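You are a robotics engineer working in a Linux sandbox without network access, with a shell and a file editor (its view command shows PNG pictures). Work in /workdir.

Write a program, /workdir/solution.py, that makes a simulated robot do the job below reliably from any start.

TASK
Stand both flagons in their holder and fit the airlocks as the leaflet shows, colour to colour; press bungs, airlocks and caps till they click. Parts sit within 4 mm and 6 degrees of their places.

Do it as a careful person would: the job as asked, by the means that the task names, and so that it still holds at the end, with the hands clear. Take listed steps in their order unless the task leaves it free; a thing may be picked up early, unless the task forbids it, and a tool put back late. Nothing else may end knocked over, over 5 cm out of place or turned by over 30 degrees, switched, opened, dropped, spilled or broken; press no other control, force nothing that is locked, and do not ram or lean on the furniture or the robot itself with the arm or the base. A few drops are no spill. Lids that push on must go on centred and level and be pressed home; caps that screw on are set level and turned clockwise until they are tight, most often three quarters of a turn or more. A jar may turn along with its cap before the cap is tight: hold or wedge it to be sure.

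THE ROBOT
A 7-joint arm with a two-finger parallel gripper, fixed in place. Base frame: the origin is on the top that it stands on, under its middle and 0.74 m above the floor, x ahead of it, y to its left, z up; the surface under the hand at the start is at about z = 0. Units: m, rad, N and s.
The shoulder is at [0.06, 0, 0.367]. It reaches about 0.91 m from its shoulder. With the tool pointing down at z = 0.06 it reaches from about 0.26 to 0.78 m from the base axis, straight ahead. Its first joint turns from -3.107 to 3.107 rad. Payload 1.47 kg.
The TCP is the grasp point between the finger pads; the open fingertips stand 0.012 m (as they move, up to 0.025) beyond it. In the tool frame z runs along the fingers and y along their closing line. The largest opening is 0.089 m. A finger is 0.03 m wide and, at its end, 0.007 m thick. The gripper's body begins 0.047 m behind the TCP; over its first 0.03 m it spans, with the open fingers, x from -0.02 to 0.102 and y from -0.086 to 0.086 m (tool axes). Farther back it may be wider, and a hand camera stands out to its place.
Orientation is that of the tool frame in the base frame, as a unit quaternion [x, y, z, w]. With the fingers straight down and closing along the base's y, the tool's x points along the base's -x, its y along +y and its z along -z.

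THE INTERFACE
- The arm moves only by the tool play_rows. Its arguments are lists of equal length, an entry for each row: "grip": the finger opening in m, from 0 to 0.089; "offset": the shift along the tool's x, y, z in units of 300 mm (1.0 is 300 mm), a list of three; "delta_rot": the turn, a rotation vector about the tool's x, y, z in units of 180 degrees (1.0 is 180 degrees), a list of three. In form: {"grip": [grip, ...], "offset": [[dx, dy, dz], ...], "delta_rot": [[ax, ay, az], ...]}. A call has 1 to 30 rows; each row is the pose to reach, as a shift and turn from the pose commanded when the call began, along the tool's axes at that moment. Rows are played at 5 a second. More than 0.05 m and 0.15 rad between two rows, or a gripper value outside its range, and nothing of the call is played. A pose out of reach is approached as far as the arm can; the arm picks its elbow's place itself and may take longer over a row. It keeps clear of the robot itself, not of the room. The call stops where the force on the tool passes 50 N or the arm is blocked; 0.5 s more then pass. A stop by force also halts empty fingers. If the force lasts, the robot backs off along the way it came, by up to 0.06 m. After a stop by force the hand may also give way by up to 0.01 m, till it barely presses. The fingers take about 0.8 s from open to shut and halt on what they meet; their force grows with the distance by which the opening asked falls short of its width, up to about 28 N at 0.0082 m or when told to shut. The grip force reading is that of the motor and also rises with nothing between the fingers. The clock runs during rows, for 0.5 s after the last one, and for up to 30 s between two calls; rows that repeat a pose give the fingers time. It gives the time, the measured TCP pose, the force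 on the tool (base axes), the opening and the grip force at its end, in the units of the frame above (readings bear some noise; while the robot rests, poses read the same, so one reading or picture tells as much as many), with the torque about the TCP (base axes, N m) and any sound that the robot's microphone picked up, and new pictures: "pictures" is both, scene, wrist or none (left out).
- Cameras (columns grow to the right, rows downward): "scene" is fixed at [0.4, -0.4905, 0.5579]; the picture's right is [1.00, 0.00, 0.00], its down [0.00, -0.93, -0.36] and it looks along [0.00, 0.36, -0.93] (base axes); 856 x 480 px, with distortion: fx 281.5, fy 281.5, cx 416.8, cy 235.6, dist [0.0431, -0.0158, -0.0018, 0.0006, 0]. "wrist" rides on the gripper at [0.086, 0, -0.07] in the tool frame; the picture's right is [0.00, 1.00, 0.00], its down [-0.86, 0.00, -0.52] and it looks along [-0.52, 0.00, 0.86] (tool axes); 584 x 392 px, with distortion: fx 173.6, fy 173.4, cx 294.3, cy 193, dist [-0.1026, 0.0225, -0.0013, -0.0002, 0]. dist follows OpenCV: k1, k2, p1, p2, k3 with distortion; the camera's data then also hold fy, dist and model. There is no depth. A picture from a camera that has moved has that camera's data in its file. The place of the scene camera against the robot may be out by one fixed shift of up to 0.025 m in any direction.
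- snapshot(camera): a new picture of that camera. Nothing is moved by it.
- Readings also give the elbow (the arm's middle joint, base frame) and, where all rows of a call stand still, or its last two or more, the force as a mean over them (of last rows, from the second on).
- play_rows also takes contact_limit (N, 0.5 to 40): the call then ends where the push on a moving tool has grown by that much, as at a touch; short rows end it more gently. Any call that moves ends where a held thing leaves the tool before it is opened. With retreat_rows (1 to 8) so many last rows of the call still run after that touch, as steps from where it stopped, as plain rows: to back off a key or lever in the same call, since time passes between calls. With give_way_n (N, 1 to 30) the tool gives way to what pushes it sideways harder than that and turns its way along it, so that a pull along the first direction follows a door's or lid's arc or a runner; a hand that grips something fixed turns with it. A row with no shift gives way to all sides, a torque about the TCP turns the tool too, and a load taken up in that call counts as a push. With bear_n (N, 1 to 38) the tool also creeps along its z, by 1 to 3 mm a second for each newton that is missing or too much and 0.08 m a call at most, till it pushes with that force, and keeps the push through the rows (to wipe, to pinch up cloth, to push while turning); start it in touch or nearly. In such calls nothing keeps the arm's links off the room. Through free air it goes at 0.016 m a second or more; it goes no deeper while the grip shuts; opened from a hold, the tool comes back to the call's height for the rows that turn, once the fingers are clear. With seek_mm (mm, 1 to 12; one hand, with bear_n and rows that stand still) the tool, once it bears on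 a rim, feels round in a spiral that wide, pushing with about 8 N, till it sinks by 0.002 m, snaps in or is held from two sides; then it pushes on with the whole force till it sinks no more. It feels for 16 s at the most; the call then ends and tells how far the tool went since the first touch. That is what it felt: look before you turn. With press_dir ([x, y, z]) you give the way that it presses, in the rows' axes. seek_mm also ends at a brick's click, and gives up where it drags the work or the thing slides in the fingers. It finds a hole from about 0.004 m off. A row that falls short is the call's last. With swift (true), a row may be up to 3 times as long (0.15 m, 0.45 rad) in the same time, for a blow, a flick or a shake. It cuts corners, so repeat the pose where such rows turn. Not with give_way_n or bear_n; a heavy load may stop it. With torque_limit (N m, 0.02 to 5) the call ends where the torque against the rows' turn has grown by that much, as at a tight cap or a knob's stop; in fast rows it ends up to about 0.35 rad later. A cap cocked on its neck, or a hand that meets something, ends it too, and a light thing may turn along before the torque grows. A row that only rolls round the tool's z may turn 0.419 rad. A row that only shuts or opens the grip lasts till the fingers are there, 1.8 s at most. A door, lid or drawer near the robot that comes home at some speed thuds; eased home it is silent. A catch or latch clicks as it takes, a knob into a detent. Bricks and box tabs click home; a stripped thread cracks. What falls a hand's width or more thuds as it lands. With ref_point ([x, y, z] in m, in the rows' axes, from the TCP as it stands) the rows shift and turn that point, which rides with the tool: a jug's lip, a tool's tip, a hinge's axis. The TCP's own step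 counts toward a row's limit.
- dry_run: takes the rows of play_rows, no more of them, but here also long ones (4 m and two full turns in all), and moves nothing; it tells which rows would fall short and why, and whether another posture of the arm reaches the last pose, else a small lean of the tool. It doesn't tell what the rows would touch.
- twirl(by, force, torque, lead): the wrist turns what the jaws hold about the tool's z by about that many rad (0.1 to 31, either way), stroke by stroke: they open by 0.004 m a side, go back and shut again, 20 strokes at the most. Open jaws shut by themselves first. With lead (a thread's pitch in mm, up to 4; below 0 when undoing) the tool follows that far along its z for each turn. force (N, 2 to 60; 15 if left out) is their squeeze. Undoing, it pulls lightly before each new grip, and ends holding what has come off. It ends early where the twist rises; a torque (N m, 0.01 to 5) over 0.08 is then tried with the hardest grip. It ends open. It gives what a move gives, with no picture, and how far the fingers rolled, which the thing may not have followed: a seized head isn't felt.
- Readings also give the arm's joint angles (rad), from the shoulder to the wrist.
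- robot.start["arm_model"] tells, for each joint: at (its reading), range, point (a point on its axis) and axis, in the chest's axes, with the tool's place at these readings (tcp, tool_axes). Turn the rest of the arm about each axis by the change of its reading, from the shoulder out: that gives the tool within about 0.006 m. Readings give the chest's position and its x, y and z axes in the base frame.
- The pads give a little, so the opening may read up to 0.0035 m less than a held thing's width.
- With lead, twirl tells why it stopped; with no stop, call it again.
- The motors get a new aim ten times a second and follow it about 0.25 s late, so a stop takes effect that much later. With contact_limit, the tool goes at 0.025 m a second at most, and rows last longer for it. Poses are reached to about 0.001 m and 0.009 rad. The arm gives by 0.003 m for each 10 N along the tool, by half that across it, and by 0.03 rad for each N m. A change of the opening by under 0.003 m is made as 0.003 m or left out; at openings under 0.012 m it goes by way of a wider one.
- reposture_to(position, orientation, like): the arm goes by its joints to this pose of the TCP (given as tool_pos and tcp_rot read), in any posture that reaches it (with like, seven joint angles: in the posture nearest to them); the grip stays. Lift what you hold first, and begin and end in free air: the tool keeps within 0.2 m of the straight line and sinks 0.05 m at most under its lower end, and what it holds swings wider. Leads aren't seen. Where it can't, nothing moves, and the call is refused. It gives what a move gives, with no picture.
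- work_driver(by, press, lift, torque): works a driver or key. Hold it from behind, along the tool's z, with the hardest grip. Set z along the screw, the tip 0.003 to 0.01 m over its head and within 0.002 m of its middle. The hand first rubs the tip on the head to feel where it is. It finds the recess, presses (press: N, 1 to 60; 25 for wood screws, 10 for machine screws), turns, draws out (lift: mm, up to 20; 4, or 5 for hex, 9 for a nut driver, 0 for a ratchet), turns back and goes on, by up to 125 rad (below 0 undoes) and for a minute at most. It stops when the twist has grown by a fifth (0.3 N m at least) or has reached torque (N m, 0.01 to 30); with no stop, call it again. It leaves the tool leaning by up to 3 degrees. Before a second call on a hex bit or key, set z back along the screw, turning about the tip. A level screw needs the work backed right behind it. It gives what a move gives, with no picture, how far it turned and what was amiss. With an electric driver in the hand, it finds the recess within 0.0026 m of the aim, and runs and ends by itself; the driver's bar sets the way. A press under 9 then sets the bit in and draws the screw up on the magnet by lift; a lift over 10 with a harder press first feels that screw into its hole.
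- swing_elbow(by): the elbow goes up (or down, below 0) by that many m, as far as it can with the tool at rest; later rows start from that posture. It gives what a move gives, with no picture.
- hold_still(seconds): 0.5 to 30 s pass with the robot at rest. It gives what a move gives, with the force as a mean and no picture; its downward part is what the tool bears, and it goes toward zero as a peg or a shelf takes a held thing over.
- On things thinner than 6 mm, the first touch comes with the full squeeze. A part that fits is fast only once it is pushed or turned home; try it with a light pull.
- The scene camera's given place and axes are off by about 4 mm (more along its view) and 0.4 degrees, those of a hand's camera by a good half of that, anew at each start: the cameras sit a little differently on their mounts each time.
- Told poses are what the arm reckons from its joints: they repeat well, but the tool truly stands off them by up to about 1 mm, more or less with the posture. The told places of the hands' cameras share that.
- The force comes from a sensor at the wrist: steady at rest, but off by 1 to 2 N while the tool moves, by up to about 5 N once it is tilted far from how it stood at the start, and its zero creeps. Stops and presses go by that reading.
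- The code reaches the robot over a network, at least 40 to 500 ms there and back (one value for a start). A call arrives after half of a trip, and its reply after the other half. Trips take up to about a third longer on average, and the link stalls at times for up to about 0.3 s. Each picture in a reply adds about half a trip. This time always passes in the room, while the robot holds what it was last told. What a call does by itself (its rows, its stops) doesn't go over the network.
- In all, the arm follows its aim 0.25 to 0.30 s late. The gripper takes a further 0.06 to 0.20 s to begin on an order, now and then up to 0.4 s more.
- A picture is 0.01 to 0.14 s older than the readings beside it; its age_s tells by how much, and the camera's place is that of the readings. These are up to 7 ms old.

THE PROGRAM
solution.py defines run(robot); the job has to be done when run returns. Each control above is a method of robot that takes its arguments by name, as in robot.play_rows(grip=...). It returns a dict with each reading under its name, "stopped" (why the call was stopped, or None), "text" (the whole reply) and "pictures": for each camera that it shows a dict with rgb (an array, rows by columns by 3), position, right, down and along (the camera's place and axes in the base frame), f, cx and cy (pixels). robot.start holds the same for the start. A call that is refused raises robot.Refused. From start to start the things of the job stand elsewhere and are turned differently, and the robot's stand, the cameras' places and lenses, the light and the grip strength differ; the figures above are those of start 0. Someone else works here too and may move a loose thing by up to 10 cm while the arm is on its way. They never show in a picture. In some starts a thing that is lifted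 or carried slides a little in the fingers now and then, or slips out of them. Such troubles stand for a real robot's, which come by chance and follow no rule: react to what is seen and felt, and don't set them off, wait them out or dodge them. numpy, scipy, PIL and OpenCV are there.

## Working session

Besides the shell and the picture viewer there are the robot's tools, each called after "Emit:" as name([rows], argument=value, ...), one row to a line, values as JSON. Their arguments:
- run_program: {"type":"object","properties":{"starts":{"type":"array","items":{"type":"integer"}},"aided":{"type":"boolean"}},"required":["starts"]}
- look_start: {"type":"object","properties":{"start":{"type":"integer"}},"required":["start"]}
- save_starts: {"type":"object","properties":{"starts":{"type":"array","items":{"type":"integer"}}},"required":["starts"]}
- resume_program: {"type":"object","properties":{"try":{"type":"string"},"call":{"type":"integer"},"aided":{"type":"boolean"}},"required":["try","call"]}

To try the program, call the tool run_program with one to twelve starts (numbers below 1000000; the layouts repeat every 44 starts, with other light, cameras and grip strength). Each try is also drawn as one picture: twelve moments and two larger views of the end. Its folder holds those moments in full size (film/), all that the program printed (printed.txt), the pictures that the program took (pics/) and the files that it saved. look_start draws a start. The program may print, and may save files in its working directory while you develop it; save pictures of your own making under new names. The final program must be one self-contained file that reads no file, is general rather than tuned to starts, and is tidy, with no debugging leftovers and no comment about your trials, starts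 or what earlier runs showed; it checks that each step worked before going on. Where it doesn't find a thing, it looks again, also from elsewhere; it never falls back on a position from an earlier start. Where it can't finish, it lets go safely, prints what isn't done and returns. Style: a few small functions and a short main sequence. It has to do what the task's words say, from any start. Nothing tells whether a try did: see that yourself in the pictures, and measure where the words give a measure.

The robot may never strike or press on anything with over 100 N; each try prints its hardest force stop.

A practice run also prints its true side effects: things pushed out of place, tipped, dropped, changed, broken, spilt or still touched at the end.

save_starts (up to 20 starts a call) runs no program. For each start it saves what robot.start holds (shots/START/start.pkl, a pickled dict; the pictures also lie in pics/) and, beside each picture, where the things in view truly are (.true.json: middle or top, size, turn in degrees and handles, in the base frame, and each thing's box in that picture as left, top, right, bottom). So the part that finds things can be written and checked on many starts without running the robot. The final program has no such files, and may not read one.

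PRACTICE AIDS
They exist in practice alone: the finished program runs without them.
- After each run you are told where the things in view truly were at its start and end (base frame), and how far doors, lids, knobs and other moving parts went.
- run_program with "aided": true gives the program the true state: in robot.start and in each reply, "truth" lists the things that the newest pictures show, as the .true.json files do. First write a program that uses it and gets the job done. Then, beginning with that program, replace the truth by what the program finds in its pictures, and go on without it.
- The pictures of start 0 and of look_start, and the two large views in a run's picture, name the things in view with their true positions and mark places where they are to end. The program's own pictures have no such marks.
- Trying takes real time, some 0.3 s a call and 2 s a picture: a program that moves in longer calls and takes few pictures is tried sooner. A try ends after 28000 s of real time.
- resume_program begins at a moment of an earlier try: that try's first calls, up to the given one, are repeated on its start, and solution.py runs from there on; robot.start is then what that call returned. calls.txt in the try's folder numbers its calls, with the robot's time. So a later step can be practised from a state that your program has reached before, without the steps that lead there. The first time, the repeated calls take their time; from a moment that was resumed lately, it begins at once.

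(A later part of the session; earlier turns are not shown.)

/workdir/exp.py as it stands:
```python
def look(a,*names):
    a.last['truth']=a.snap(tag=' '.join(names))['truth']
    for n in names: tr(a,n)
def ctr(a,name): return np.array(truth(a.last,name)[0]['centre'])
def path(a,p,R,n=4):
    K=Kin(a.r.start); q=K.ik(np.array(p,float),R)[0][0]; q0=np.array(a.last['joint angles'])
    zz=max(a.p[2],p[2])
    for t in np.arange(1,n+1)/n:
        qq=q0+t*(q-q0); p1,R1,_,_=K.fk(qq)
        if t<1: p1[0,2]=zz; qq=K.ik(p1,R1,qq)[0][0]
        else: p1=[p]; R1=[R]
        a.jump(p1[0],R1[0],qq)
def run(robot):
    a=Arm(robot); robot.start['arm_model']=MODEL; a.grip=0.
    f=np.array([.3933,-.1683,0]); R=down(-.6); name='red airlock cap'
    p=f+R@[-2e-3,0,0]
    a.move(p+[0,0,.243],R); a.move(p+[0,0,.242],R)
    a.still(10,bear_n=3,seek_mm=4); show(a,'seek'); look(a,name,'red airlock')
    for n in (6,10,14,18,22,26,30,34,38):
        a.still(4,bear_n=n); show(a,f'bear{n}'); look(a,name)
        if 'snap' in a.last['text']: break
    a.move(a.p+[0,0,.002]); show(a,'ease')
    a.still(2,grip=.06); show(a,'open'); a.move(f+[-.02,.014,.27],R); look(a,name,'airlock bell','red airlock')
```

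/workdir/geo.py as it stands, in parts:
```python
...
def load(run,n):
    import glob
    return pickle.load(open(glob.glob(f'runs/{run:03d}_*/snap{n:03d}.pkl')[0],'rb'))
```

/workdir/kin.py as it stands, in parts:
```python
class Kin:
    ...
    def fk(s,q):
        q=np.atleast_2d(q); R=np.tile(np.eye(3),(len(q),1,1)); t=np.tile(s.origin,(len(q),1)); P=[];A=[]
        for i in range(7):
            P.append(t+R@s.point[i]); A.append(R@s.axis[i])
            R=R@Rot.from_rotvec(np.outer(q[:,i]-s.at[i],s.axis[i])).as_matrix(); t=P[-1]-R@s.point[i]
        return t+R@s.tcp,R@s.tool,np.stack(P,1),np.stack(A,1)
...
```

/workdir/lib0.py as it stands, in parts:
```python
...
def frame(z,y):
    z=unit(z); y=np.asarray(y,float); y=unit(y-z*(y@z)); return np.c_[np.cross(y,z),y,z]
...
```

```bash
cd /workdir && cat model1.py | head -c 1500; echo; python3 - <<'E'
exec(open('lib0.py').read()); exec(open('kin.py').read()); import model1
np.set_printoptions(precision=4,suppress=True)
K=Kin(dict(arm_model=model1.MODEL,**{'chest position':[0,0,.3671]}))
p,R,P,A=K.fk(np.zeros(7)); print(p,R[0],P[0],A[0],sep='\n')
p,R,P,A=K.fk(np.array([0,.3,0,1.5,0,1.34,0])); print(p,R[0],P[0],sep='\n')
import pickle
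for s in range(0,48,4):
    d=pickle.load(open(f'shots/{s}/start.pkl','rb')); print(s,d['joint angles'],d['chest position'],d['pictures']['wrist']['f'],d['pictures']['wrist']['cy'],d['pictures']['wrist']['rgb'].shape, np.round(Rot.from_quat(d['tcp_rot']).as_matrix().T@(np.array(d['pictures']['wrist']['position'])-d['tool_pos']),4))
E
```

```text
MODEL= {'at': [1.56835, -0.71489, -1.05174, 2.24467, -0.62186, 1.35071, -2.34118], 'range': [[-3.05433, 3.05433], [-2.02458, 2.05949], [-3.05433, 3.05433], [-0.05236, 3.15905], [-3.05433, 3.05433], [-1.65806, 3.10669], [-3.05433, 3.05433]], 'point': [[0.06, 0.0, 0.0], [0.06, 0.0, 0.0], [0.0595, -0.1921, 0.2213], [0.1052, -0.1725, 0.2384], [0.3801, 0.0456, 0.2254], [0.3801, 0.0456, 0.2254], [0.4331, 0.1002, 0.1285]], 'axis': [[0.0, 0.0, 1.0], [-1.0, 0.0024, 0.0], [-0.0016, -0.6555, 0.7552], [-0.4944, 0.657, 0.5692], [0.6802, 0.7001, -0.2172], [-0.7171, 0.6969, 0.0006], [0.0004, 0.0012, -1.0]], 'slides': [False, False, False, False, False, False, False], 'tcp': [0.4331, 0.1004, -0.0213], 'tool_axes': [[-1.0, 0.0007, -0.0004], [0.0007, 1.0, 0.0012], [0.0004, 0.0012, -1.0]]}

[[-0.0409  0.      1.2494]]
[[-1.     -0.0002  0.0001]
 [ 0.0002 -1.      0.    ]
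 [ 0.0001  0.      1.    ]]
[[ 0.06    0.      0.3671]
 [ 0.06    0.      0.3671]
 [ 0.06    0.      0.6601]
 [ 0.1126  0.0001  0.6601]
 [ 0.0351  0.0001  1.0026]
 [ 0.0351  0.0001  1.0026]
 [-0.0408  0.0001  1.0996]]
[[ 0.      0.      1.    ]
 [-0.      1.      0.    ]
 [ 0.      0.      1.    ]
 [ 0.0001  1.     -0.    ]
 [-0.      0.0001  1.    ]
 [ 0.0001  1.     -0.0001]
 [ 0.0001  0.      1.    ]]
[[ 0.6244 -0.0001  0.3824]]
[[ 1.      0.      0.0015]
 [ 0.     -1.     -0.0002]
 [ 0.0015  0.0002 -1.    ]]
[[ 0.06    0.      0.3671]
 [ 0.06    0.      0.3671]
 [ 0.1466  0.      0.6471]
 [ 0.1968  0.0001  0.6315]
 [ 0.548   0.      0.6291]
 [ 0.548   0.      0.6291]
 [ 0.6241 -0.      0.5322]]
0 [-0.456, 0.028, -0.171, 2.021, 0.005, 1.093, 2.512] [-0.0001, 0.0, 0.3671] 173.6 193.0 (392, 584, 3) [ 0.0856  0.0012 -0.0708]
4 [-1.442, -0.216, 0.084, 2.325, 0.021, 1.03, 1.77] [0.0002, -0.0002, 0.367] 173.6 193.0 (392, 584, 3) [ 0.0848  0.0002 -0.0705]
8 [-1.361, -0.965, 0.949, 2.328, 0.731, 1.529, 2.414] [0.0002, 0.0, 0.367] 173.6 193.0 (392, 584, 3) [ 0.0849 -0.001  -0.0703]
12 [-0.738, -0.209, 0.155, 2.201, 0.035, 1.148, 2.541] [-0.0, 0.0001, 0.367] 173.6 193.0 (392, 584, 3) [ 0.0868 -0.0005 -0.0704]
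16 [1.187, -0.541, -0.843, 2.602, -0.483, 0.977, -2.435] [-0.0001, -0.0001, 0.367] 173.6 193.0 (392, 584, 3) [ 0.085  -0.0008 -0.0705]
20 [-0.803, -0.131, 0.122, 2.33, 0.021, 0.941, 2.449] [0.0, 0.0002, 0.3669] 173.6 193.0 (392, 584, 3) [ 0.0868  0.0006 -0.0705]
24 [-1.747, 0.11, -0.063, 1.902, 0.007, 1.129, 1.33] [-0.0001, 0.0, 0.367] 173.6 193.0 (392, 584, 3) [ 0.0866 -0.0005 -0.0706]
28 [-1.103, 0.093, -0.038, 1.871, 0.003, 1.178, 1.998] [0.0, -0.0001, 0.367] 173.6 193.0 (392, 584, 3) [ 0.0856  0.001  -0.0703]
32 [-2.077, 0.002, 0.012, 2.14, 0.0, 0.998, 1.077] [-0.0, -0.0, 0.3669] 173.6 193.0 (392, 584, 3) [ 0.0855  0.0012 -0.0704]
36 [-0.827, 0.079, -0.035, 2.061, 0.003, 1.002, 2.278] [0.0002, 0.0, 0.3669] 173.6 193.0 (392, 584, 3) [ 0.0861  0.0009 -0.0706]
40 [0.977, -0.213, 0.124, 2.398, 0.031, 0.955, -2.063] [0.0001, -0.0002, 0.3668] 173.6 193.0 (392, 584, 3) [ 0.0848  0.0002 -0.0704]
44 [-1.707, -0.157, 0.084, 2.346, 0.017, 0.953, 1.508] [0.0001, 0.0, 0.367] 173.6 193.0 (392, 584, 3) [ 0.0855  0.0009 -0.0705]
```

```bash
cd /workdir && df -h . | tail -1 && mkdir -p old src && mv exp.py ba1.py ba2.py cols.py old/
cat > src/a_shapes.py <<'E'
"""Stand two flagons in their holder, then fit each with its bung, airlock, bell and cap."""
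from dataclasses import dataclass, replace
from functools import cache
from itertools import product

import cv2
import numpy as np
from scipy.ndimage import distance_transform_edt, gaussian_filter1d
from scipy.optimize import least_squares
from scipy.spatial.transform import Rotation

MM = 0.001
UP = np.array([0.0, 0.0, 1.0])
COLOURS = ("yellow", "red")

# Every part is round. A band is: from height, to height, outer radius at those two, inner radius (mm), material.
BANDS = {
    "ring": [(0, 18.5, 45, 45, 37.5, "tint")],
    "flagon": [(0, 85, 36, 36, 33, "clear"), (85, 105, 36, 19.5, 15.5, "clear"), (4, 78, 31.5, 31.5, 0, "brew"),
               (110, 120, 20.1, 20.1, 15.5, "tint"), (120, 135, 19.5, 19.5, 15.5, "glass")],
    "bung": [(0, 14, 13.2, 13.2, 5, "tint"), (14, 27, 18.6, 18.6, 5, "tint"), (1, 26, 5, 5, 0, "dark")],
    "airlock": [(0, 20, 4.5, 4.5, 0, "glass"), (20, 31, 7, 7, 0, "tint"), (31, 36, 17, 17, 0, "tint"),
                (36, 74, 17, 17, 14, "white")],
    "bell": [(0, 30, 11, 11, 9, "white"), (30, 32, 11, 11, 0, "white")],
    "cap": [(0, 8, 20.6, 20.6, 17.5, "tint"), (8, 11, 20.6, 20.6, 0, "tint")],
}
# A point on each part's axis that shows one material from every side: its height (mm) and that material.
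HEART = {"ring": (16, "tint"), "flagon": (45, "brew"), "bung": (20, "tint"), "airlock": (55, "white"),
         "bell": (16, "white"), "cap": (6, "tint")}
BOARD, RING_SPACING = 0.012, 0.124


class Trouble(Exception):
    """A step did not work."""


# ---------------------------------------------------------------- geometry

def unit(vectors):
    return vectors / (np.linalg.norm(vectors, axis=-1, keepdims=True) + 1e-12)


def turn(vectors):
    return Rotation.from_rotvec(vectors).as_matrix()


def heading(angles):
    return np.stack([np.cos(angles), np.sin(angles), np.zeros_like(angles)], -1)


def around(count):
    return heading(np.arange(count) * 2 * np.pi / count)


def swing(source, target):
    """The smallest turn that takes one direction onto another."""
    normal = np.cross(source, target)
    angle = np.arctan2(np.linalg.norm(normal, axis=-1), np.sum(source * target, -1))
    return turn(unit(normal) * angle[..., None])


def basis(axis, toward=(0.8, 0.5, 0.33)):
    """Rows: two directions across the axis, the first on the given side, and the axis."""
    side = unit(np.cross(axis, toward))
    return np.stack([np.cross(side, axis), side, axis], -2)


def outside(excess):
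    """Signed distance from a shape, given by how far a point exceeds each of its bounds."""
    return np.linalg.norm(np.maximum(excess, 0), axis=-1) + np.minimum(excess.max(-1), 0)


def band_distances(bands, points):
    low, high, below, above, bore = np.array([band[:5] for band in bands]).T * MM
    radius, height = np.hypot(points[..., :1], points[..., 1:2]), points[..., 2:]
    wall = below + (above - below) * np.clip((height - low) / (high - low), 0, 1)
    return outside(np.stack([np.maximum(radius - wall, np.where(bore > 0, bore - radius, -1)),
                             np.maximum(low - height, height - high)], -1))


def opaque(kind):
    return [band for band in BANDS[kind] if band[5] != "clear"]


@dataclass(eq=False)
class Part:
    kind: str
    colour: str
    foot: np.ndarray = None
    axis: np.ndarray = None

    def __str__(self):
        return f"{self.colour} {self.kind}"

    def at(self, height):
        return self.foot + self.axis * height

    @property
    def heart(self):
        return self.at(HEART[self.kind][0] * MM)

    def distance(self, points):
        return band_distances(BANDS[self.kind], (points - self.foot) @ basis(self.axis).T).min(-1)

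    def hoops(self):
        """Points round both ends of each band."""
        return [self.foot + np.vstack([around(16) * below + UP * low, around(16) * above + UP * high])
                @ basis(self.axis) * MM for low, high, below, above, *_ in BANDS[self.kind]]

    def moved(self, position, rotation):
        return replace(self, foot=position + rotation @ self.foot, axis=rotation @ self.axis)


@dataclass(eq=False)
class Box:
    centre: np.ndarray
    rotation: np.ndarray
    half: tuple

    def distance(self, points):
        return outside(abs((points - self.centre) @ self.rotation) - self.half)


def fingertip(gap):
    """How far the fingertips stand beyond the TCP at this opening."""
    return np.sqrt(0.055 ** 2 - (gap / 2 - 0.009) ** 2) - 0.030


def lattice(low, high, step):
    lines = [np.linspace(a, b, int(np.ceil(abs(b - a) / step)) + 1) for a, b in zip(low, high)]
    return np.stack(np.meshgrid(*lines), -1).reshape(-1, 3)


def finger_blocks(gap):
    """Points of the tips, pads and links of both fingers, in the tool frame."""
    tip, face = fingertip(gap), gap / 2
    blocks = [lattice((-0.015, face, tip - 0.018), (0.015, face + 0.008, tip), 0.01),
              lattice((-0.015, face, tip - 0.042), (0.015, face + 0.016, tip - 0.018), 0.016),
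              lattice((-0.018, face, -0.06), (0.018, face + 0.04, tip - 0.045), 0.02)]
    return [block * (1, side, 1) for block in blocks for side in (1, -1)]


E
cat > src/b_vision.py <<'E'
# ---------------------------------------------------------------- seeing

def ramp(values, start, end):
    return np.clip((values - start) / (end - start), 0, 1)


def hues(rgb):
    """Redness, yellowness and brightness, as logarithms."""
    red, green, blue = np.moveaxis(np.log(cv2.GaussianBlur(rgb.astype(np.float32), (0, 0), 0.5) + 4), -1, 0)
    return np.stack([red - green, green - blue, (red + green + blue) / 3], -1)


def table_hue(picture):
    values = hues(picture["rgb"]).reshape(-1, 3)
    return np.median(values[((values > (0.05, 0.08, 3.3)) & (values < (0.35, 0.35, 5.2))).all(1)], 0)


class View:
    """A picture, its camera, and a map for each material, judged against the colour of the table."""

    def __init__(self, picture, table, mount):
        self.picture, self.mount = picture, mount
        self.rgb = picture["rgb"].astype(np.float32)
        self.shown = np.pad(np.ones(np.subtract(self.rgb.shape[:2], 8), np.uint8), 4)
        redness, yellowness, light = np.moveaxis(hues(picture["rgb"]) - table, -1, 0)
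        red, yellow = ramp(redness - yellowness, 0.18, 0.34), ramp(yellowness - redness, 0.18, 0.36)
        glass = ramp(redness, -0.05, -0.11) * ramp(light, -0.6, -0.3) * (1 - yellow)
        brown = ramp(redness, 0.07, 0.15) * (1 - red) * (1 - yellow)
        plain = 1 - np.max([red, yellow, glass, brown], 0)
        self.maps = dict(red=red, yellow=yellow, glass=glass, brown=brown, white=glass * ramp(light, -0.2, 0.2),
                         dark=ramp(light - cv2.blur(cv2.dilate(light, np.ones((9, 9))), (5, 5)), -0.2, -0.6),
                         wood=plain * ramp(light, 0.0, 0.25), plain=plain)

    def camera(self):
        """The camera's place and axes, corrected for how it sits on its mount."""
        axes = np.column_stack([self.picture[name] for name in ("right", "down", "along")])
        return self.picture["position"] + axes @ self.mount[:3], axes @ turn(self.mount[3:])

    def pixels(self, points):
        (eye, axes), lens = self.camera(), self.picture
        x, y, z = np.moveaxis((points - eye) @ axes, -1, 0)
        z = np.maximum(z, 0.4 * np.hypot(x, y) + 1e-6)
        x, y = x / z, y / z
        (k1, k2, p1, p2, k3), r = lens["dist"], x * x + y * y
        gain = 1 + r * (k1 + r * (k2 + r * k3))
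        return np.stack([lens["cx"] + lens["f"] * (x * gain + 2 * p1 * x * y + p2 * (r + 2 * x * x)),
                         lens["cy"] + lens["fy"] * (y * gain + 2 * p2 * x * y + p1 * (r + 2 * y * y))], -1)

    def hide(self, blocks):
        for block in blocks:
            hull = cv2.convexHull(self.pixels(block).round().astype(np.int32))
            cv2.fillConvexPoly(self.shown, hull, 0)
            cv2.polylines(self.shown, [hull], True, 0, 5)

    def read(self, material, points):
        """How much the material shows at these points, and whether they are in sight."""
        height, width = self.shown.shape
        u, v = np.moveaxis(np.clip(self.pixels(points) + 0.5, 0, (width - 1, height - 1)).astype(int), -1, 0)
        return self.maps[material][v, u], self.shown[v, u]


def shade(material, colour):
    return {"tint": colour, "brew": "brown" if colour == "red" else colour}.get(material, material)


def agreement(views, probes):
    """Score from 0 to 1 for each guess. probes(view) yields: material, if it should show, points, their weight."""
    total = count = 0
    for view in views:
        eye, rows = view.camera()[0], []
        for material, wanted, points, weight in probes(view):
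            value, seen = view.read(material, points)
            seen = seen * (weight / np.linalg.norm(points[:, 0] - eye, axis=-1))[:, None]
            rows.append(((seen * (value if wanted else 1 - value)).mean(1), seen.mean(1)))
        total, count = total + np.array(rows)[:, 0], count + np.array(rows)[:, 1]
    return np.exp(np.log((total + 0.05) / (count + 0.2)).mean(0))


@cache
def stencil(kind, samples=24):
    """For each material: points seen on it and just beside it, from every ten degrees off the axis."""
    bands = opaque(kind)
    length, radius = max(band[1] for band in bands), max(band[2] for band in bands)
    half = np.hypot(length / 2, radius) + 8
    line, step = np.linspace(-half, half, 56, retstep=True)
    groups = {(band[5], wanted): (np.zeros((19, samples, 3)), np.zeros(19))
              for band in bands for wanted in (True, False) if wanted or band[5] not in ("dark", "glass")}
    for index, angle in enumerate(np.radians(np.arange(0, 181, 10))):
        cube = (np.stack(np.meshgrid(line, line, -line, indexing="ij"), -1) @ turn([0, -angle, 0]) + UP * length / 2) * MM
        inside = band_distances(bands, cube) <= 0
        gap, nearest = distance_transform_edt(~inside.any((2, 3)), step, return_indices=True)
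        depth = inside.any(3).argmax(2)[tuple(nearest)]
        rows, columns = np.indices(depth.shape)
        names = np.array([band[5] for band in bands])[inside[rows, columns, depth].argmax(2)][tuple(nearest)]
        for (material, wanted), (points, weight) in groups.items():
            region = (names == material) & ((gap == 0) if wanted else (gap > 2) & (gap < 4 + 1.5 * step))
            found = cube[rows, columns, depth][region]
            if len(found) > 3:
                points[index], weight[index] = found[np.linspace(0, len(found) - 1, samples).astype(int)], 1
    return groups


def match(views, part, feet, axes):
    """How well each of these poses of the part agrees with the colours in the pictures."""
    def probes(view):
        toward = unit(view.camera()[0] - feet - axes * HEART[part.kind][0] * MM)
        index = np.round(np.degrees(np.arccos(np.clip((toward * axes).sum(1), -1, 1))) / 10).astype(int)
        frames = basis(axes, toward)
        for (material, wanted), (points, weight) in stencil(part.kind).items():
            yield shade(material, part.colour), wanted, feet[:, None] + points[index] @ frames, weight[index]
    return agreement(views, probes)


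def likeness(views, part):
    return match(views, part, part.foot[None], part.axis[None])[0]


def resting(kind, axis):
    """Height of the part's foot over whatever it rests on."""
    sine = np.sqrt(np.maximum(1 - axis[..., 2] ** 2, 0))
    return np.max([radius * sine - height * axis[..., 2] for low, high, below, above, *_ in BANDS[kind]
                   for height, radius in ((low, below), (high, above))], 0) * MM


def candidates(views, part, spots, stances, count=5):
    """The best separate poses of the part, with its heart over these spots, in these stances (axis, floor)."""
    height, material = HEART[part.kind]
    core = around(6) * 0.041 if part.kind == "ring" else np.zeros((1, 3))

    @cache
    def seeds(level):
        hearts = spots * (1, 1, 0) + UP * level
        score = agreement(views, lambda view: [(shade(material, part.colour), True, hearts[:, None] + core, 1)])
        return hearts[score > 0.5]

    feet = [seeds(round(floor + resting(part.kind, axis) + axis[2] * height * MM, 3)) - axis * height * MM
            for axis, floor in stances]
    axes = np.repeat([axis for axis, _ in stances], [len(group) for group in feet], 0)
    feet, found = np.vstack(feet), []
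    scores = match(views, part, feet, axes)
    while len(found) < count and scores.max(initial=0) > 0.3:
        found.append(replace(part, foot=feet[scores.argmax()], axis=axes[scores.argmax()]))
        scores[(np.linalg.norm(feet + axes * height * MM - found[-1].heart, axis=1) < 0.025)] = 0
    return found


E
cat > t_ring.py <<'E'
import pickle,time,sys
exec(open('src/a_shapes.py').read()+open('src/b_vision.py').read())
t=time.time(); stencil('ring'); print(time.time()-t)
spots=lattice((-.3,-.8,0),(.9,.8,0),.005)
H={}
for s in range(48):
    d=pickle.load(open(f'shots/{s}/start.pkl','rb')); out=f'{s}'
    for cam in ('wrist','scene'):
        pic=d['pictures'][cam]; v=View(pic,table_hue(pic),np.zeros(6))
        if cam=='wrist':
            R=Rotation.from_quat(d['tcp_rot']).as_matrix(); v.hide([d['tool_pos']+b@R.T for b in finger_blocks(.089)]); v.shown[295:]=0
        C=[[(likeness([v],p),p) for p in candidates([v],Part('ring',c),spots,[(UP,BOARD)])] for c in COLOURS]
        P=[(min(a[0],b[0]),a[1],b[1]) for a in C[0] for b in C[1] if abs(np.linalg.norm(a[1].foot-b[1].foot)-.124)<.012]
        if P:
            sc,a,b=max(P,key=lambda x:x[0]); u=b.foot-a.foot; out+=f' | {cam} {sc:.2f} {np.round((a.foot+b.foot)[:2]/2,3)} {np.degrees(np.arctan2(u[1],u[0])):.0f}'
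        else: out+=f' | {cam} -'
    print(out)
print(time.time()-t)
E
python3 t_ring.py
```

```text
/dev/vda        252G  1.7G   80G   3% /
0.45111083984375
0 | wrist 0.82 [ 0.21  -0.408] 90 | scene 0.73 [ 0.192 -0.4  ] 88
1 | wrist 0.83 [ 0.433 -0.215] 133 | scene 0.82 [ 0.435 -0.205] 135
2 | wrist 0.74 [ 0.21  -0.458] 90 | scene 0.74 [ 0.215 -0.46 ] 90
3 | wrist 0.85 [ 0.332 -0.178] 135 | scene 0.70 [ 0.345 -0.215] 138
4 | wrist 0.84 [ 0.21  -0.462] 90 | scene 0.76 [ 0.2  -0.46] 90
5 | wrist 0.79 [0.46  0.055] 180 | scene 0.68 [0.473 0.037] -178
6 | wrist 0.83 [ 0.205 -0.413] 90 | scene 0.84 [ 0.215 -0.402] 90
7 | wrist 0.77 [ 0.402 -0.18 ] 133 | scene 0.67 [ 0.405 -0.165] 135
8 | wrist 0.79 [0.43 0.08] -135 | scene 0.71 [0.435 0.075] -135
9 | wrist 0.77 [ 0.155 -0.458] 90 | scene 0.77 [ 0.16  -0.445] 90
10 | wrist 0.77 [ 0.205 -0.462] 90 | scene 0.70 [ 0.198 -0.465] 92
11 | wrist 0.86 [ 0.205 -0.462] 90 | scene 0.74 [ 0.213 -0.46 ] 88
12 | wrist 0.81 [ 0.205 -0.46 ] 90 | scene 0.74 [ 0.213 -0.45 ] 92
13 | wrist - | scene 0.76 [ 0.218 -0.4  ] 88
14 | wrist 0.76 [ 0.21 -0.41] 90 | scene 0.80 [ 0.195 -0.405] 90
15 | wrist 0.67 [0.248 0.458] -92 | scene 0.76 [0.245 0.448] -90
16 | wrist 0.84 [0.495 0.15 ] -135 | scene 0.70 [0.507 0.147] -135
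17 | wrist 0.77 [ 0.458 -0.242] -178 | scene 0.73 [ 0.458 -0.227] 178
18 | wrist 0.81 [ 0.365 -0.29 ] 135 | scene 0.79 [ 0.358 -0.28 ] 133
19 | wrist 0.82 [ 0.11  -0.462] 90 | scene 0.78 [ 0.11  -0.455] 90
20 | wrist 0.81 [ 0.208 -0.46 ] 92 | scene 0.79 [ 0.22  -0.455] 90
21 | wrist 0.84 [ 0.11  -0.358] 90 | scene 0.71 [ 0.11 -0.36] 90
22 | wrist 0.61 [ 0.205 -0.413] 95 | scene 0.76 [ 0.2   -0.405] 90
23 | wrist 0.84 [ 0.485 -0.145] -45 | scene 0.65 [ 0.49  -0.128] -47
24 | wrist 0.79 [ 0.2   -0.462] 90 | scene 0.76 [ 0.215 -0.448] 90
25 | wrist 0.77 [0.54  0.242] -2 | scene 0.69 [0.535 0.275] 0
26 | wrist 0.83 [0.425 0.082] -137 | scene 0.75 [0.44  0.047] -133
27 | wrist 0.87 [ 0.21 -0.36] 90 | scene 0.78 [ 0.208 -0.355] 92
28 | wrist 0.78 [ 0.105 -0.408] 90 | scene 0.78 [ 0.11 -0.4 ] 90
29 | wrist 0.84 [0.54  0.245] 0 | scene 0.78 [0.56 0.24] 0
30 | wrist 0.73 [ 0.433 -0.215] 133 | scene 0.70 [ 0.445 -0.238] 137
31 | wrist 0.78 [ 0.365 -0.215] 135 | scene 0.76 [ 0.375 -0.202] 133
32 | wrist 0.70 [ 0.155 -0.455] 90 | scene 0.68 [ 0.155 -0.458] 90
33 | wrist 0.84 [ 0.21  -0.462] 90 | scene 0.76 [ 0.2   -0.452] 90
34 | wrist 0.76 [0.495 0.155] -135 | scene 0.73 [0.5   0.182] -137
35 | wrist 0.79 [0.542 0.245] 0 | scene 0.67 [0.543 0.262] 2
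36 | wrist 0.82 [ 0.46  -0.245] 180 | scene 0.58 [ 0.483 -0.272] -178
37 | wrist 0.83 [ 0.108 -0.462] 92 | scene 0.80 [ 0.095 -0.462] 90
38 | wrist 0.71 [ 0.228 -0.428] 135 | scene 0.77 [ 0.215 -0.42 ] 135
39 | wrist 0.76 [ 0.463 -0.24 ] 180 | scene 0.73 [ 0.47 -0.27] 180
40 | wrist 0.77 [0.243 0.462] -92 | scene 0.81 [0.235 0.452] -90
41 | wrist 0.80 [0.458 0.157] -178 | scene 0.71 [0.46  0.143] -178
42 | wrist 0.88 [ 0.33  -0.178] 137 | scene 0.60 [ 0.338 -0.118] -138
43 | wrist 0.85 [ 0.398 -0.253] 135 | scene 0.82 [ 0.395 -0.245] 135
44 | wrist 0.83 [ 0.213 -0.408] 88 | scene 0.79 [ 0.2 -0.4] 90
45 | wrist 0.84 [ 0.435 -0.218] 137 | scene 0.85 [ 0.44  -0.198] 133
46 | wrist 0.88 [ 0.21  -0.462] 90 | scene 0.73 [ 0.198 -0.46 ] 92
47 | wrist 0.80 [ 0.332 -0.18 ] 133 | scene 0.83 [ 0.335 -0.16 ] 135
14.75633692741394
```

```bash
cd /workdir && cat > src/c_fit.py <<'E'
def outline(part, eye):
    """The part's edges as they show from the eye: points, counted from its foot, and their directions."""
    bands, frame = [band for band in opaque(part.kind) if band[5] != "dark"], basis(part.axis, eye - part.foot)
    local, length = frame @ (eye - part.foot), max(band[1] for band in bands)
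    corners = [(band[2], height, band[5]) for band in bands for height in band[:2]]
    circles = {corner[:2] for corner in corners if corners.count(corner) == 1}
    circles |= {(band[4], height) for band in bands for height in band[:2] if band[4] and height in (0, length)}
    pieces = []
    for radius, height in sorted(circles):
        spokes = around(int(12 + 1.5 * radius))
        pieces.append(np.c_[(spokes * radius + UP * height) * MM, np.cross(UP, spokes)])
    for (low, high, radius, *_), side in product(bands, (1, -1)):
        if radius * MM < local[0]:
            spoke = heading(side * np.arccos(radius * MM / local[0]))
            pieces += [np.r_[(spoke * radius + UP * height) * MM, UP][None] for height in np.arange(low + 1, high, 2)]
    points, tangents = np.hsplit(np.vstack(pieces), 2)
    sight = points[:, None] + unit(local - points)[:, None] * np.arange(1, 90, 1.5)[:, None] * MM
    free = band_distances(opaque(part.kind), sight).min((1, 2)) > -0.3 * MM
    return points[free] @ frame, tangents[free] @ frame


def nearest_edges(view, points, tangents, reach):
    """For each point: the pixel of an edge near it, the direction across the edge, and how clear it is."""
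    pixels = view.pixels(points)
    along = unit(view.pixels(points + 0.1 * MM * tangents) - pixels)
    across, steps = along[:, ::-1] * (-1, 1), np.arange(-reach - 2, reach + 2.1, 0.25)
    lines = pixels[:, None] + across[:, None] * steps[:, None]
    colours = sum(cv2.remap(view.rgb, (lines + shift * along[:, None]).astype(np.float32), None, cv2.INTER_CUBIC)
                  for shift in (-0.7, 0, 0.7))
    slope = np.linalg.norm(gaussian_filter1d(colours, 2.5, axis=1, order=1), axis=2)
    before, here, after = slope[:, :-2], slope[:, 1:-1], slope[:, 2:]
    steps = steps[1:-1] + 0.125 * (before - after) / np.minimum(before - 2 * here + after, -1e-9)
    merit = here * ((here >= before) & (here > after) & (abs(steps) < reach)) * np.exp(-1.4 * (steps / reach) ** 2)
    best = np.arange(len(points)), merit.argmax(1)
    strength = (merit[best] > 0) * here[best] ** 2 / (here[best] ** 2 + 80)
    return pixels + across * np.clip(steps[best], -reach, reach)[:, None], across, strength


def align(views, parts, leeway, frame=np.eye(3), calibrate=False):
    """Shift and tilt the parts till their outlines lie on edges in the pictures; returns the share that does.

    leeway tells how far foot and axis may plausibly go along the axes of the frame."""
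    firsts, mount = [replace(part) for part in parts], views[0].mount
    scale = np.r_[np.tile(leeway, len(parts)), [0.006] * 3 * calibrate, [0.01] * 3 * calibrate]
    changes = np.zeros(len(scale))

    def misfits(changes):
        steps = (changes * scale).reshape(-1, 2, 3)
        if calibrate:
            mount[:] = steps[-1].ravel()
        for part, first, (shift, lean) in zip(parts, firsts, steps @ frame.T):
            part.foot, part.axis = first.foot + shift, unit(first.axis + lean)
        return [((view.pixels(part.foot + points @ swing(axis, part.axis).T) - pixels) * across).sum(1)
                for view, part, axis, points, pixels, across, _ in marks]

    def costs(changes):
        return np.concatenate([changes] + [misfit / np.hypot(1, misfit * 3 / reach) * mark[-1] * 0.5
                                           for misfit, mark in zip(misfits(changes), marks)])

    for reach in (4, 3, 2, 1.5):
        marks = []
        for view, part in product(views, parts):
            points, tangents = outline(part, view.camera()[0])
            seen = view.read("plain", part.foot + points)[1] > 0
            if seen.sum() > 10:
                marks.append((view, part, part.axis, points[seen],
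                              *nearest_edges(view, part.foot + points[seen], tangents[seen], reach)))
        if not marks:
            return 0.0
        changes = least_squares(costs, changes, diff_step=None, ftol=1e-4, max_nfev=15).x
        left = misfits(changes)
    return np.mean(np.concatenate([(abs(misfit) < 0.7) * mark[-1] for misfit, mark in zip(left, marks)]))


FIXED = 1e-5
STANDING = (0.01, 0.01, FIXED, FIXED, FIXED, FIXED)
LYING = (0.01, 0.01, FIXED, 0.2, 0.2, FIXED)
FREE = (0.006, 0.006, 0.006, 0.15, 0.15, 0.15)


E
cat > src/d_arm.py <<'E'
# ---------------------------------------------------------------- the arm

WIDE = 0.089
CAMERA, SIGHT = np.array([0.086, 0, -0.07]), unit(np.array([-0.36, 0, 0.93]))
HAND = np.vstack([lattice((-0.02, -0.05, -0.07), (0.035, 0.05, -0.052), 0.025),
                  lattice((-0.06, -0.05, -0.15), (0.04, 0.05, -0.08), 0.035),
                  lattice((0.05, -0.012, -0.12), (0.097, 0.012, -0.066), 0.025)])


def tool_frames(pointing, closing):
    return np.stack([np.cross(closing, pointing), closing, pointing], -1)


class Arm:
    """The robot's calls, its last readings and its kinematics."""

    def __init__(self, robot):
        self.robot, self.reply, self.opening, self.clicks = robot, robot.start, WIDE, 0
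        self.model = {name: np.array(value) for name, value in robot.start["arm_model"].items()}
        self.low, self.high = self.model["range"].T.copy()
        self.low[3] = 0.6

    position = property(lambda self: np.array(self.reply["tool_pos"]))
    rotation = property(lambda self: Rotation.from_quat(self.reply["tcp_rot"]).as_matrix())
    joints = property(lambda self: np.array(self.reply["joint angles"]))
    gap = property(lambda self: self.reply["finger_gap"])
    force = property(lambda self: np.array(self.reply["ft_force"]))

    def call(self, control, **arguments):
        try:
            self.reply = control(**arguments)
        except self.robot.Refused as refusal:
            raise Trouble(f"a move was refused ({refusal})") from None
        self.clicks += any("heard" in line and "snap" in line for line in self.reply["text"].splitlines())
        return self.reply["stopped"]

    def shift(self, way, step=0.02, rotation=np.eye(3), **options):
        """Move straight by this way, and turn by this rotation, both in base axes. Returns why it stopped."""
        offset, twist = way @ self.rotation, Rotation.from_matrix(rotation).as_rotvec() @ self.rotation
        rows = int(np.clip(np.ceil(max(np.linalg.norm(offset) / step, np.linalg.norm(twist) / 0.08)), 1, 30))
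        shares = np.arange(1, rows + 1)[:, None] / rows
        return self.call(self.robot.play_rows, grip=[self.opening] * rows, offset=(shares * offset / 0.3).tolist(),
                         delta_rot=(shares * twist / np.pi).tolist(), **options)

    def stay(self, rows=1, **options):
        still = [[0, 0, 0]] * rows
        return self.call(self.robot.play_rows, grip=[self.opening] * rows, offset=still, delta_rot=still, **options)

    def grip(self, opening):
        self.opening = float(np.clip(opening, 0, WIDE))
        self.stay(2)

    def reposture(self, joints):
        position, rotation = (item[0] for item in self.forward(joints[None])[:2])
        return self.call(self.robot.reposture_to, position=position.tolist(), like=joints.tolist(),
                         orientation=Rotation.from_matrix(rotation).as_quat().tolist())

    def forward(self, joints):
        """For each set of joint angles: the tool's position and rotation, and each joint's place and axis."""
        rotation = np.tile(np.eye(3), (len(joints), 1, 1))
        origin, places, axes = np.array(self.robot.start["chest position"]), [], []
        for angle, point, axis in zip((joints - self.model["at"]).T, self.model["point"], self.model["axis"]):
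            places.append(origin + rotation @ point)
            axes.append(rotation @ axis)
            rotation = rotation @ turn(np.outer(angle, axis))
            origin = places[-1] - rotation @ point
        return (origin + rotation @ self.model["tcp"], rotation @ self.model["tool_axes"].T,
                np.stack(places, 1), np.stack(axes, 1))

    def inverse(self, positions, rotations, joints=None):
        """Joint angles for these poses, with the elbow up unless others are given to start from, and the misses."""
        if joints is None:
            wrists = positions - 0.2 * rotations[:, :, 2] - self.model["point"][0]
            joints = np.tile([0, 0.2, 0, 1.6, 0, 1.35, 0], (len(positions), 1))
            joints[:, 0] = np.arctan2(wrists[:, 1], wrists[:, 0])
            rest = self.forward(joints)[1].transpose(0, 2, 1) @ rotations
            joints[:, 6] = np.arctan2(rest[:, 1, 0] - rest[:, 0, 1], rest[:, 0, 0] + rest[:, 1, 1])
        for _ in range(25):
            reached, turned, places, axes = self.forward(joints)
            miss = np.c_[positions - reached, 0.3 * Rotation.from_matrix(rotations @ turned.transpose(0, 2, 1)).as_rotvec()]
            effect = np.concatenate([np.cross(axes, reached[:, None] - places), 0.3 * axes], 2)
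            effect[:, 2] = 0
            step = (effect @ np.linalg.solve(effect.transpose(0, 2, 1) @ effect + 1e-4 * np.eye(6), miss[..., None]))[..., 0]
            joints = joints + step * np.minimum(1, 0.4 / (abs(step).max(1, keepdims=True) + 1e-9))
            joints[:, 6] = (joints[:, 6] + np.pi) % (2 * np.pi) - np.pi
            joints[:, :6] = np.clip(joints[:, :6], self.low[:6], self.high[:6])
        return joints, np.linalg.norm(miss, axis=1)


E
cat > src/e_cell.py <<'E'
# ---------------------------------------------------------------- the workplace

STAND = [Box(np.array([-0.0075, 0.055, 0.08]), np.eye(3), (0.15, 0.18, 0.022)),
         Box(np.array([0.0, 0.0, 0.03]), np.eye(3), (0.13, 0.11, 0.03)),
         Box(np.array([-0.11, 0.18, 0.6]), np.eye(3), (0.04, 0.04, 0.6))]
COLUMN = Box(np.array([0.06, 0.0, 0.25]), np.eye(3), (0.07, 0.07, 0.2))


class Cell:
    """What is known of the things on the table, and moves that keep clear of them."""

    def __init__(self, robot):
        self.arm, self.mount = Arm(robot), np.zeros(6)
        self.table = table_hue(robot.start["pictures"]["wrist"])
        self.parts = [Part(kind, colour) for kind in ("flagon", "bung", "airlock", "bell", "cap") for colour in COLOURS]
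        self.rings, self.furniture, self.held = {}, {}, None
        self.centre = self.frame = None

    def spot(self, along, back, height=0.0):
        """A point counted from the holder: along it towards the red ring, and back towards the leaflet."""
        return self.centre + self.frame @ (along, back, height)

    def look(self):
        arm = self.arm
        arm.stay(pictures="wrist")
        view = View(arm.reply["pictures"]["wrist"], self.table, self.mount)
        view.hide([arm.position + block @ arm.rotation.T for block in finger_blocks(arm.gap)])
        view.shown[int(view.picture["cy"]) + 100:] = 0
        return view

    def clearance(self, joints, gaps, load=None, ignore=()):
        """For each posture: the least room left round the arm, the hand and a load given in the tool frame."""
        position, rotation, places, _ = self.arm.forward(joints)
        near = np.vstack([block for gap in gaps for block in finger_blocks(gap)] + (load.hoops() if load else []))
        flange, shares = position - 0.2 * rotation[:, :, 2], np.linspace(0, 1, 5)[:, None]
        links = [first[:, None] + shares * (second - first)[:, None]
                 for first, second in ((places[:, 3], places[:, 4]), (places[:, 4], places[:, 6]), (places[:, 6], flange))]
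        points = np.concatenate([position[:, None] + np.vstack([near, HAND]) @ rotation.transpose(0, 2, 1), *links], 1)
        girth = np.r_[np.zeros(len(near)), np.full(len(HAND), 0.012), np.full(15, 0.07)]
        room = points[..., 2] - girth
        room[:, :len(near)] = np.where(room[:, :len(near)] > 0.001, 1, -1)
        for thing in [*STAND, *self.furniture.values(), *self.rings.values(), *self.parts]:
            if thing not in ignore and getattr(thing, "foot", 0) is not None:
                room = np.minimum(room, thing.distance(points) - girth)
        return np.minimum(room.min(1), (COLUMN.distance(points) - girth)[:, :-10].min(1))

    def rate(self, positions, rotations, gaps, **options):
        """Joint angles for each pose, and a cost that grows near obstacles and the joints' limits."""
        arm = self.arm
        joints, miss = arm.inverse(positions, rotations)
        room = self.clearance(joints, gaps, **options)
        slack = np.minimum(joints - arm.low, arm.high - joints).min(1)
        cost = 12 * ramp(room, 0.025, 0) ** 3 + 4 * ramp(slack, 0.7, 0) ** 2
        return joints, np.where((miss < 0.001) & (room > 0.001) & (slack > 0.1), cost, np.inf)

    def route(self, goal, height):
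        """Postures from here to the goal that keep the hand's lean and pass at this height or above."""
        arm = self.arm
        change = goal - arm.joints
        shares = np.linspace(0, 1, int(np.max(abs(change) / (0.6, 0.5, 0.6, 0.6, 0.6, 0.6, 1.2))) + 2)[:, None]
        line = arm.joints + shares * change
        positions, rotations = arm.forward(line)[:2]
        levels = np.maximum(positions[0, 2] + shares[:, 0] * (positions[-1, 2] - positions[0, 2]), height)
        raised = levels > positions[:, 2] + 0.003
        positions[:, 2] = np.maximum(positions[:, 2], levels)
        ups = unit(rotations[0, 2] + shares * (rotations[-1, 2] - rotations[0, 2]))
        way = arm.inverse(positions, rotations @ swing(ups, rotations[:, 2]), line)[0]
        return np.vstack([line[0], way[1 - raised[0]:len(way) - 1 + raised[-1]], goal])

    def travel(self, goal):
        """Go to this posture by the lowest way that is clear."""
        gaps, ways = [self.arm.gap], []
        needed = min(0.03, self.clearance(np.array([self.arm.joints, goal]), gaps, self.held).min() - 0.002)
        for height in (0, 0.1, 0.16, 0.22, 0.28, 0.34, 0.4, 0.47, 0.55):
            way = self.route(goal, height)
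            passed = np.vstack([np.linspace(first, second, 8)[1:] for first, second in zip(way, way[1:])])
            ways.append((self.clearance(passed, gaps, self.held).min(), way))
            if ways[-1][0] >= needed:
                break
        room, way = max(ways, key=lambda entry: entry[0])
        if room < min(needed, 0.005):
            raise Trouble("no clear way for the arm")
        for joints in way[1:]:
            if stopped := self.arm.reposture(joints):
                raise Trouble(f"the arm was stopped on its way ({stopped})")

    def look_at(self, target, distance, side):
        """Take a picture of the target, from about this distance and this side."""
        sides, leans, stretches = (np.array(values) for values in zip(*product(
            around(16), (0, 0.3, -0.25, 0.6), (1, 1.3))))
        across = np.cross(-UP, sides)
        rotations = tool_frames(np.tile(-UP, (len(sides), 1)), across) @ turn(np.outer(-leans, (0, 1, 0)))
        positions = target - rotations @ CAMERA - rotations @ SIGHT * distance * stretches[:, None]
        joints, cost = self.rate(positions, rotations, [self.arm.gap], load=self.held)
        cost += 2 * (1 - sides @ side) + 2 * abs(leans) + 4 * (stretches - 1)
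        if not np.isfinite(cost.min()):
            raise Trouble("no place to look from")
        self.travel(joints[cost.argmin()])
        return self.look()

    def set_holder(self, yellow, red):
        self.rings = {"yellow": yellow, "red": red}
        self.centre, along = (yellow.foot + red.foot) / 2 * (1, 1, 0), unit(red.foot - yellow.foot)
        self.frame = np.column_stack([along, np.cross(UP, along), UP])
        self.furniture.update(board=Box(self.spot(0, 0), self.frame, (0.135, 0.052, BOARD)),
                              wall=Box(self.spot(0, 0.94), self.frame, (2, 0.5, 2)))
        self.furniture.setdefault("leaflet", Box(self.spot(0, 0.34), self.frame, (0.8, 0.12, 0.28)))


def ring_pair(view):
    """The yellow and the red ring, if the picture shows them at the right distance from each other."""
    spots = lattice((-0.4, -0.8, 0), (0.9, 0.8, 0), 0.005)
    found = [candidates([view], Part("ring", colour), spots, [(UP, BOARD)]) for colour in COLOURS]
    pairs = [(min(likeness([view], ring) for ring in pair), pair) for pair in product(*found)
             if abs(np.linalg.norm(pair[0].foot - pair[1].foot) - RING_SPACING) < 0.012]
    score, pair = max(pairs, key=lambda entry: entry[0], default=(0, None))
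    return pair if score > 0.62 else None


def find_holder(cell):
    """Rise clear of everything and find the holder, from higher up or with the fixed camera if need be."""
    arm, fixed = cell.arm, cell.arm.robot.start["pictures"]["scene"]
    for height in (0.38, 0.48, 0.58):
        arm.shift(UP * max(height - arm.position[2], 0), 0.04)
        if pair := ring_pair(cell.look()) or height > 0.4 and ring_pair(View(fixed, table_hue(fixed), np.zeros(6))):
            return cell.set_holder(*pair)
    raise Trouble("the holder is not in sight")


E
cat > src/z_main.py <<'E'
def run(robot):
    cell = Cell(robot)
    find_holder(cell)
    along, back = cell.frame.T[:2]
    for u, side, distance in ((0.22, back, 0.4), (0.22, -back, 0.36), (0, -along, 0.36), (0, along, 0.36), (-0.22, -back, 0.36), (-0.22, back, 0.4),
                              (0, back, 0.3), (0, -back, 0.3)):
        try:
            cell.look_at(cell.spot(u, 0), distance, side)
        except Trouble as trouble:
            print(trouble)
E
cat > src/dev.py <<'E'


import pickle as _pk, time as _tm
_LOG=[]
_look=Cell.look
def _look2(self):
    v=_look(self); r=self.arm.reply
    import sys
    f=sys._getframe(1); tag=[]
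    while f and len(tag)<3: tag.append(f.f_code.co_name); f=f.f_back
    ok,png=cv2.imencode('.png',v.picture['rgb'],[cv2.IMWRITE_PNG_COMPRESSION,1])
    _LOG.append(dict(pic={k:x for k,x in v.picture.items() if k!='rgb'},png=png,p=self.arm.position,R=self.arm.rotation,gap=self.arm.gap,q=self.arm.joints,truth=r.get('truth'),t=r['time_s'],mount=self.mount.copy(),table=self.table,tag=tag,
        held=self.held and dict(vars(self.held)),parts=[dict(vars(p)) for p in self.parts],centre=self.centre,frame=self.frame))
    return v
Cell.look=_look2
_run=run
def run(robot):
    _LOG.clear()
    try: _run(robot)
    finally: _pk.dump(_LOG,open('log.pkl','wb'))
E
cat > build.sh <<'E'
#!/bin/sh
cd /workdir; cat src/[a-z]_*.py > prog.py
if [ "$1" = final ]; then cp prog.py solution.py; else cat prog.py src/dev.py > solution.py; fi
python3 -c "import solution"
E
chmod +x build.sh; ./build.sh
cat > fake.py <<'E'
"kinematic stand-in for planning tests"
import pickle,numpy as np
from scipy.spatial.transform import Rotation
class Fake:
    class Refused(Exception): pass
    def __init__(s,n):
        s.start=pickle.load(open(f'shots/{n}/start.pkl','rb')); s.r=dict(s.start); s.n=0; s.r['text']=''; s.r['stopped']=None
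    def reposture_to(s,position,orientation,like):
        s.n+=1; s.r=dict(s.r,tool_pos=position,tcp_rot=orientation,**{'joint angles':like}); return s.r
    def play_rows(s,grip,offset,delta_rot,**k):
        R=Rotation.from_quat(s.r['tcp_rot']); p=np.array(s.r['tool_pos'])+R.apply(np.array(offset[-1])*.3); R=R*Rotation.from_rotvec(np.array(delta_rot[-1])*np.pi)
        q=s.arm.inverse(p[None],R.as_matrix()[None],np.array([s.r['joint angles']]))[0][0]
        s.r=dict(s.r,tool_pos=p,tcp_rot=R.as_quat(),finger_gap=grip[-1],**{'joint angles':q}); return s.r
E
cat > t_plan.py <<'E'
import prog,time,numpy as np
from fake import Fake
np.set_printoptions(precision=2,suppress=True)
A=prog.Arm.__init__
def init(s,r): A(s,r); r.arm=s
prog.Arm.__init__=init
for n in (1,2,9,15,22,25):
    t=time.time(); r=Fake(n); prog.run(r); print(n,r.n,time.time()-t,np.array(r.r['joint angles']))
E
python3 t_plan.py
```

```text
1 22 1.233741283416748 [-0.47  0.06  0.    2.33  0.    0.74 -1.26]
2 22 0.8909459114074707 [-1.21  0.22  0.    2.13  0.    0.79 -1.21]
9 21 0.8982951641082764 [-1.32  0.17  0.    2.2   0.    0.77 -1.32]
15 22 0.7866203784942627 [ 1.22  0.21  0.    2.14  0.    0.79 -1.92]
22 19 1.036165475845337 [-1.19  0.06  0.    2.33  0.    0.74 -1.19]
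25 23 0.7881536483764648 [ 0.43  0.33  0.    1.97 -0.    0.84  2.  ]
```

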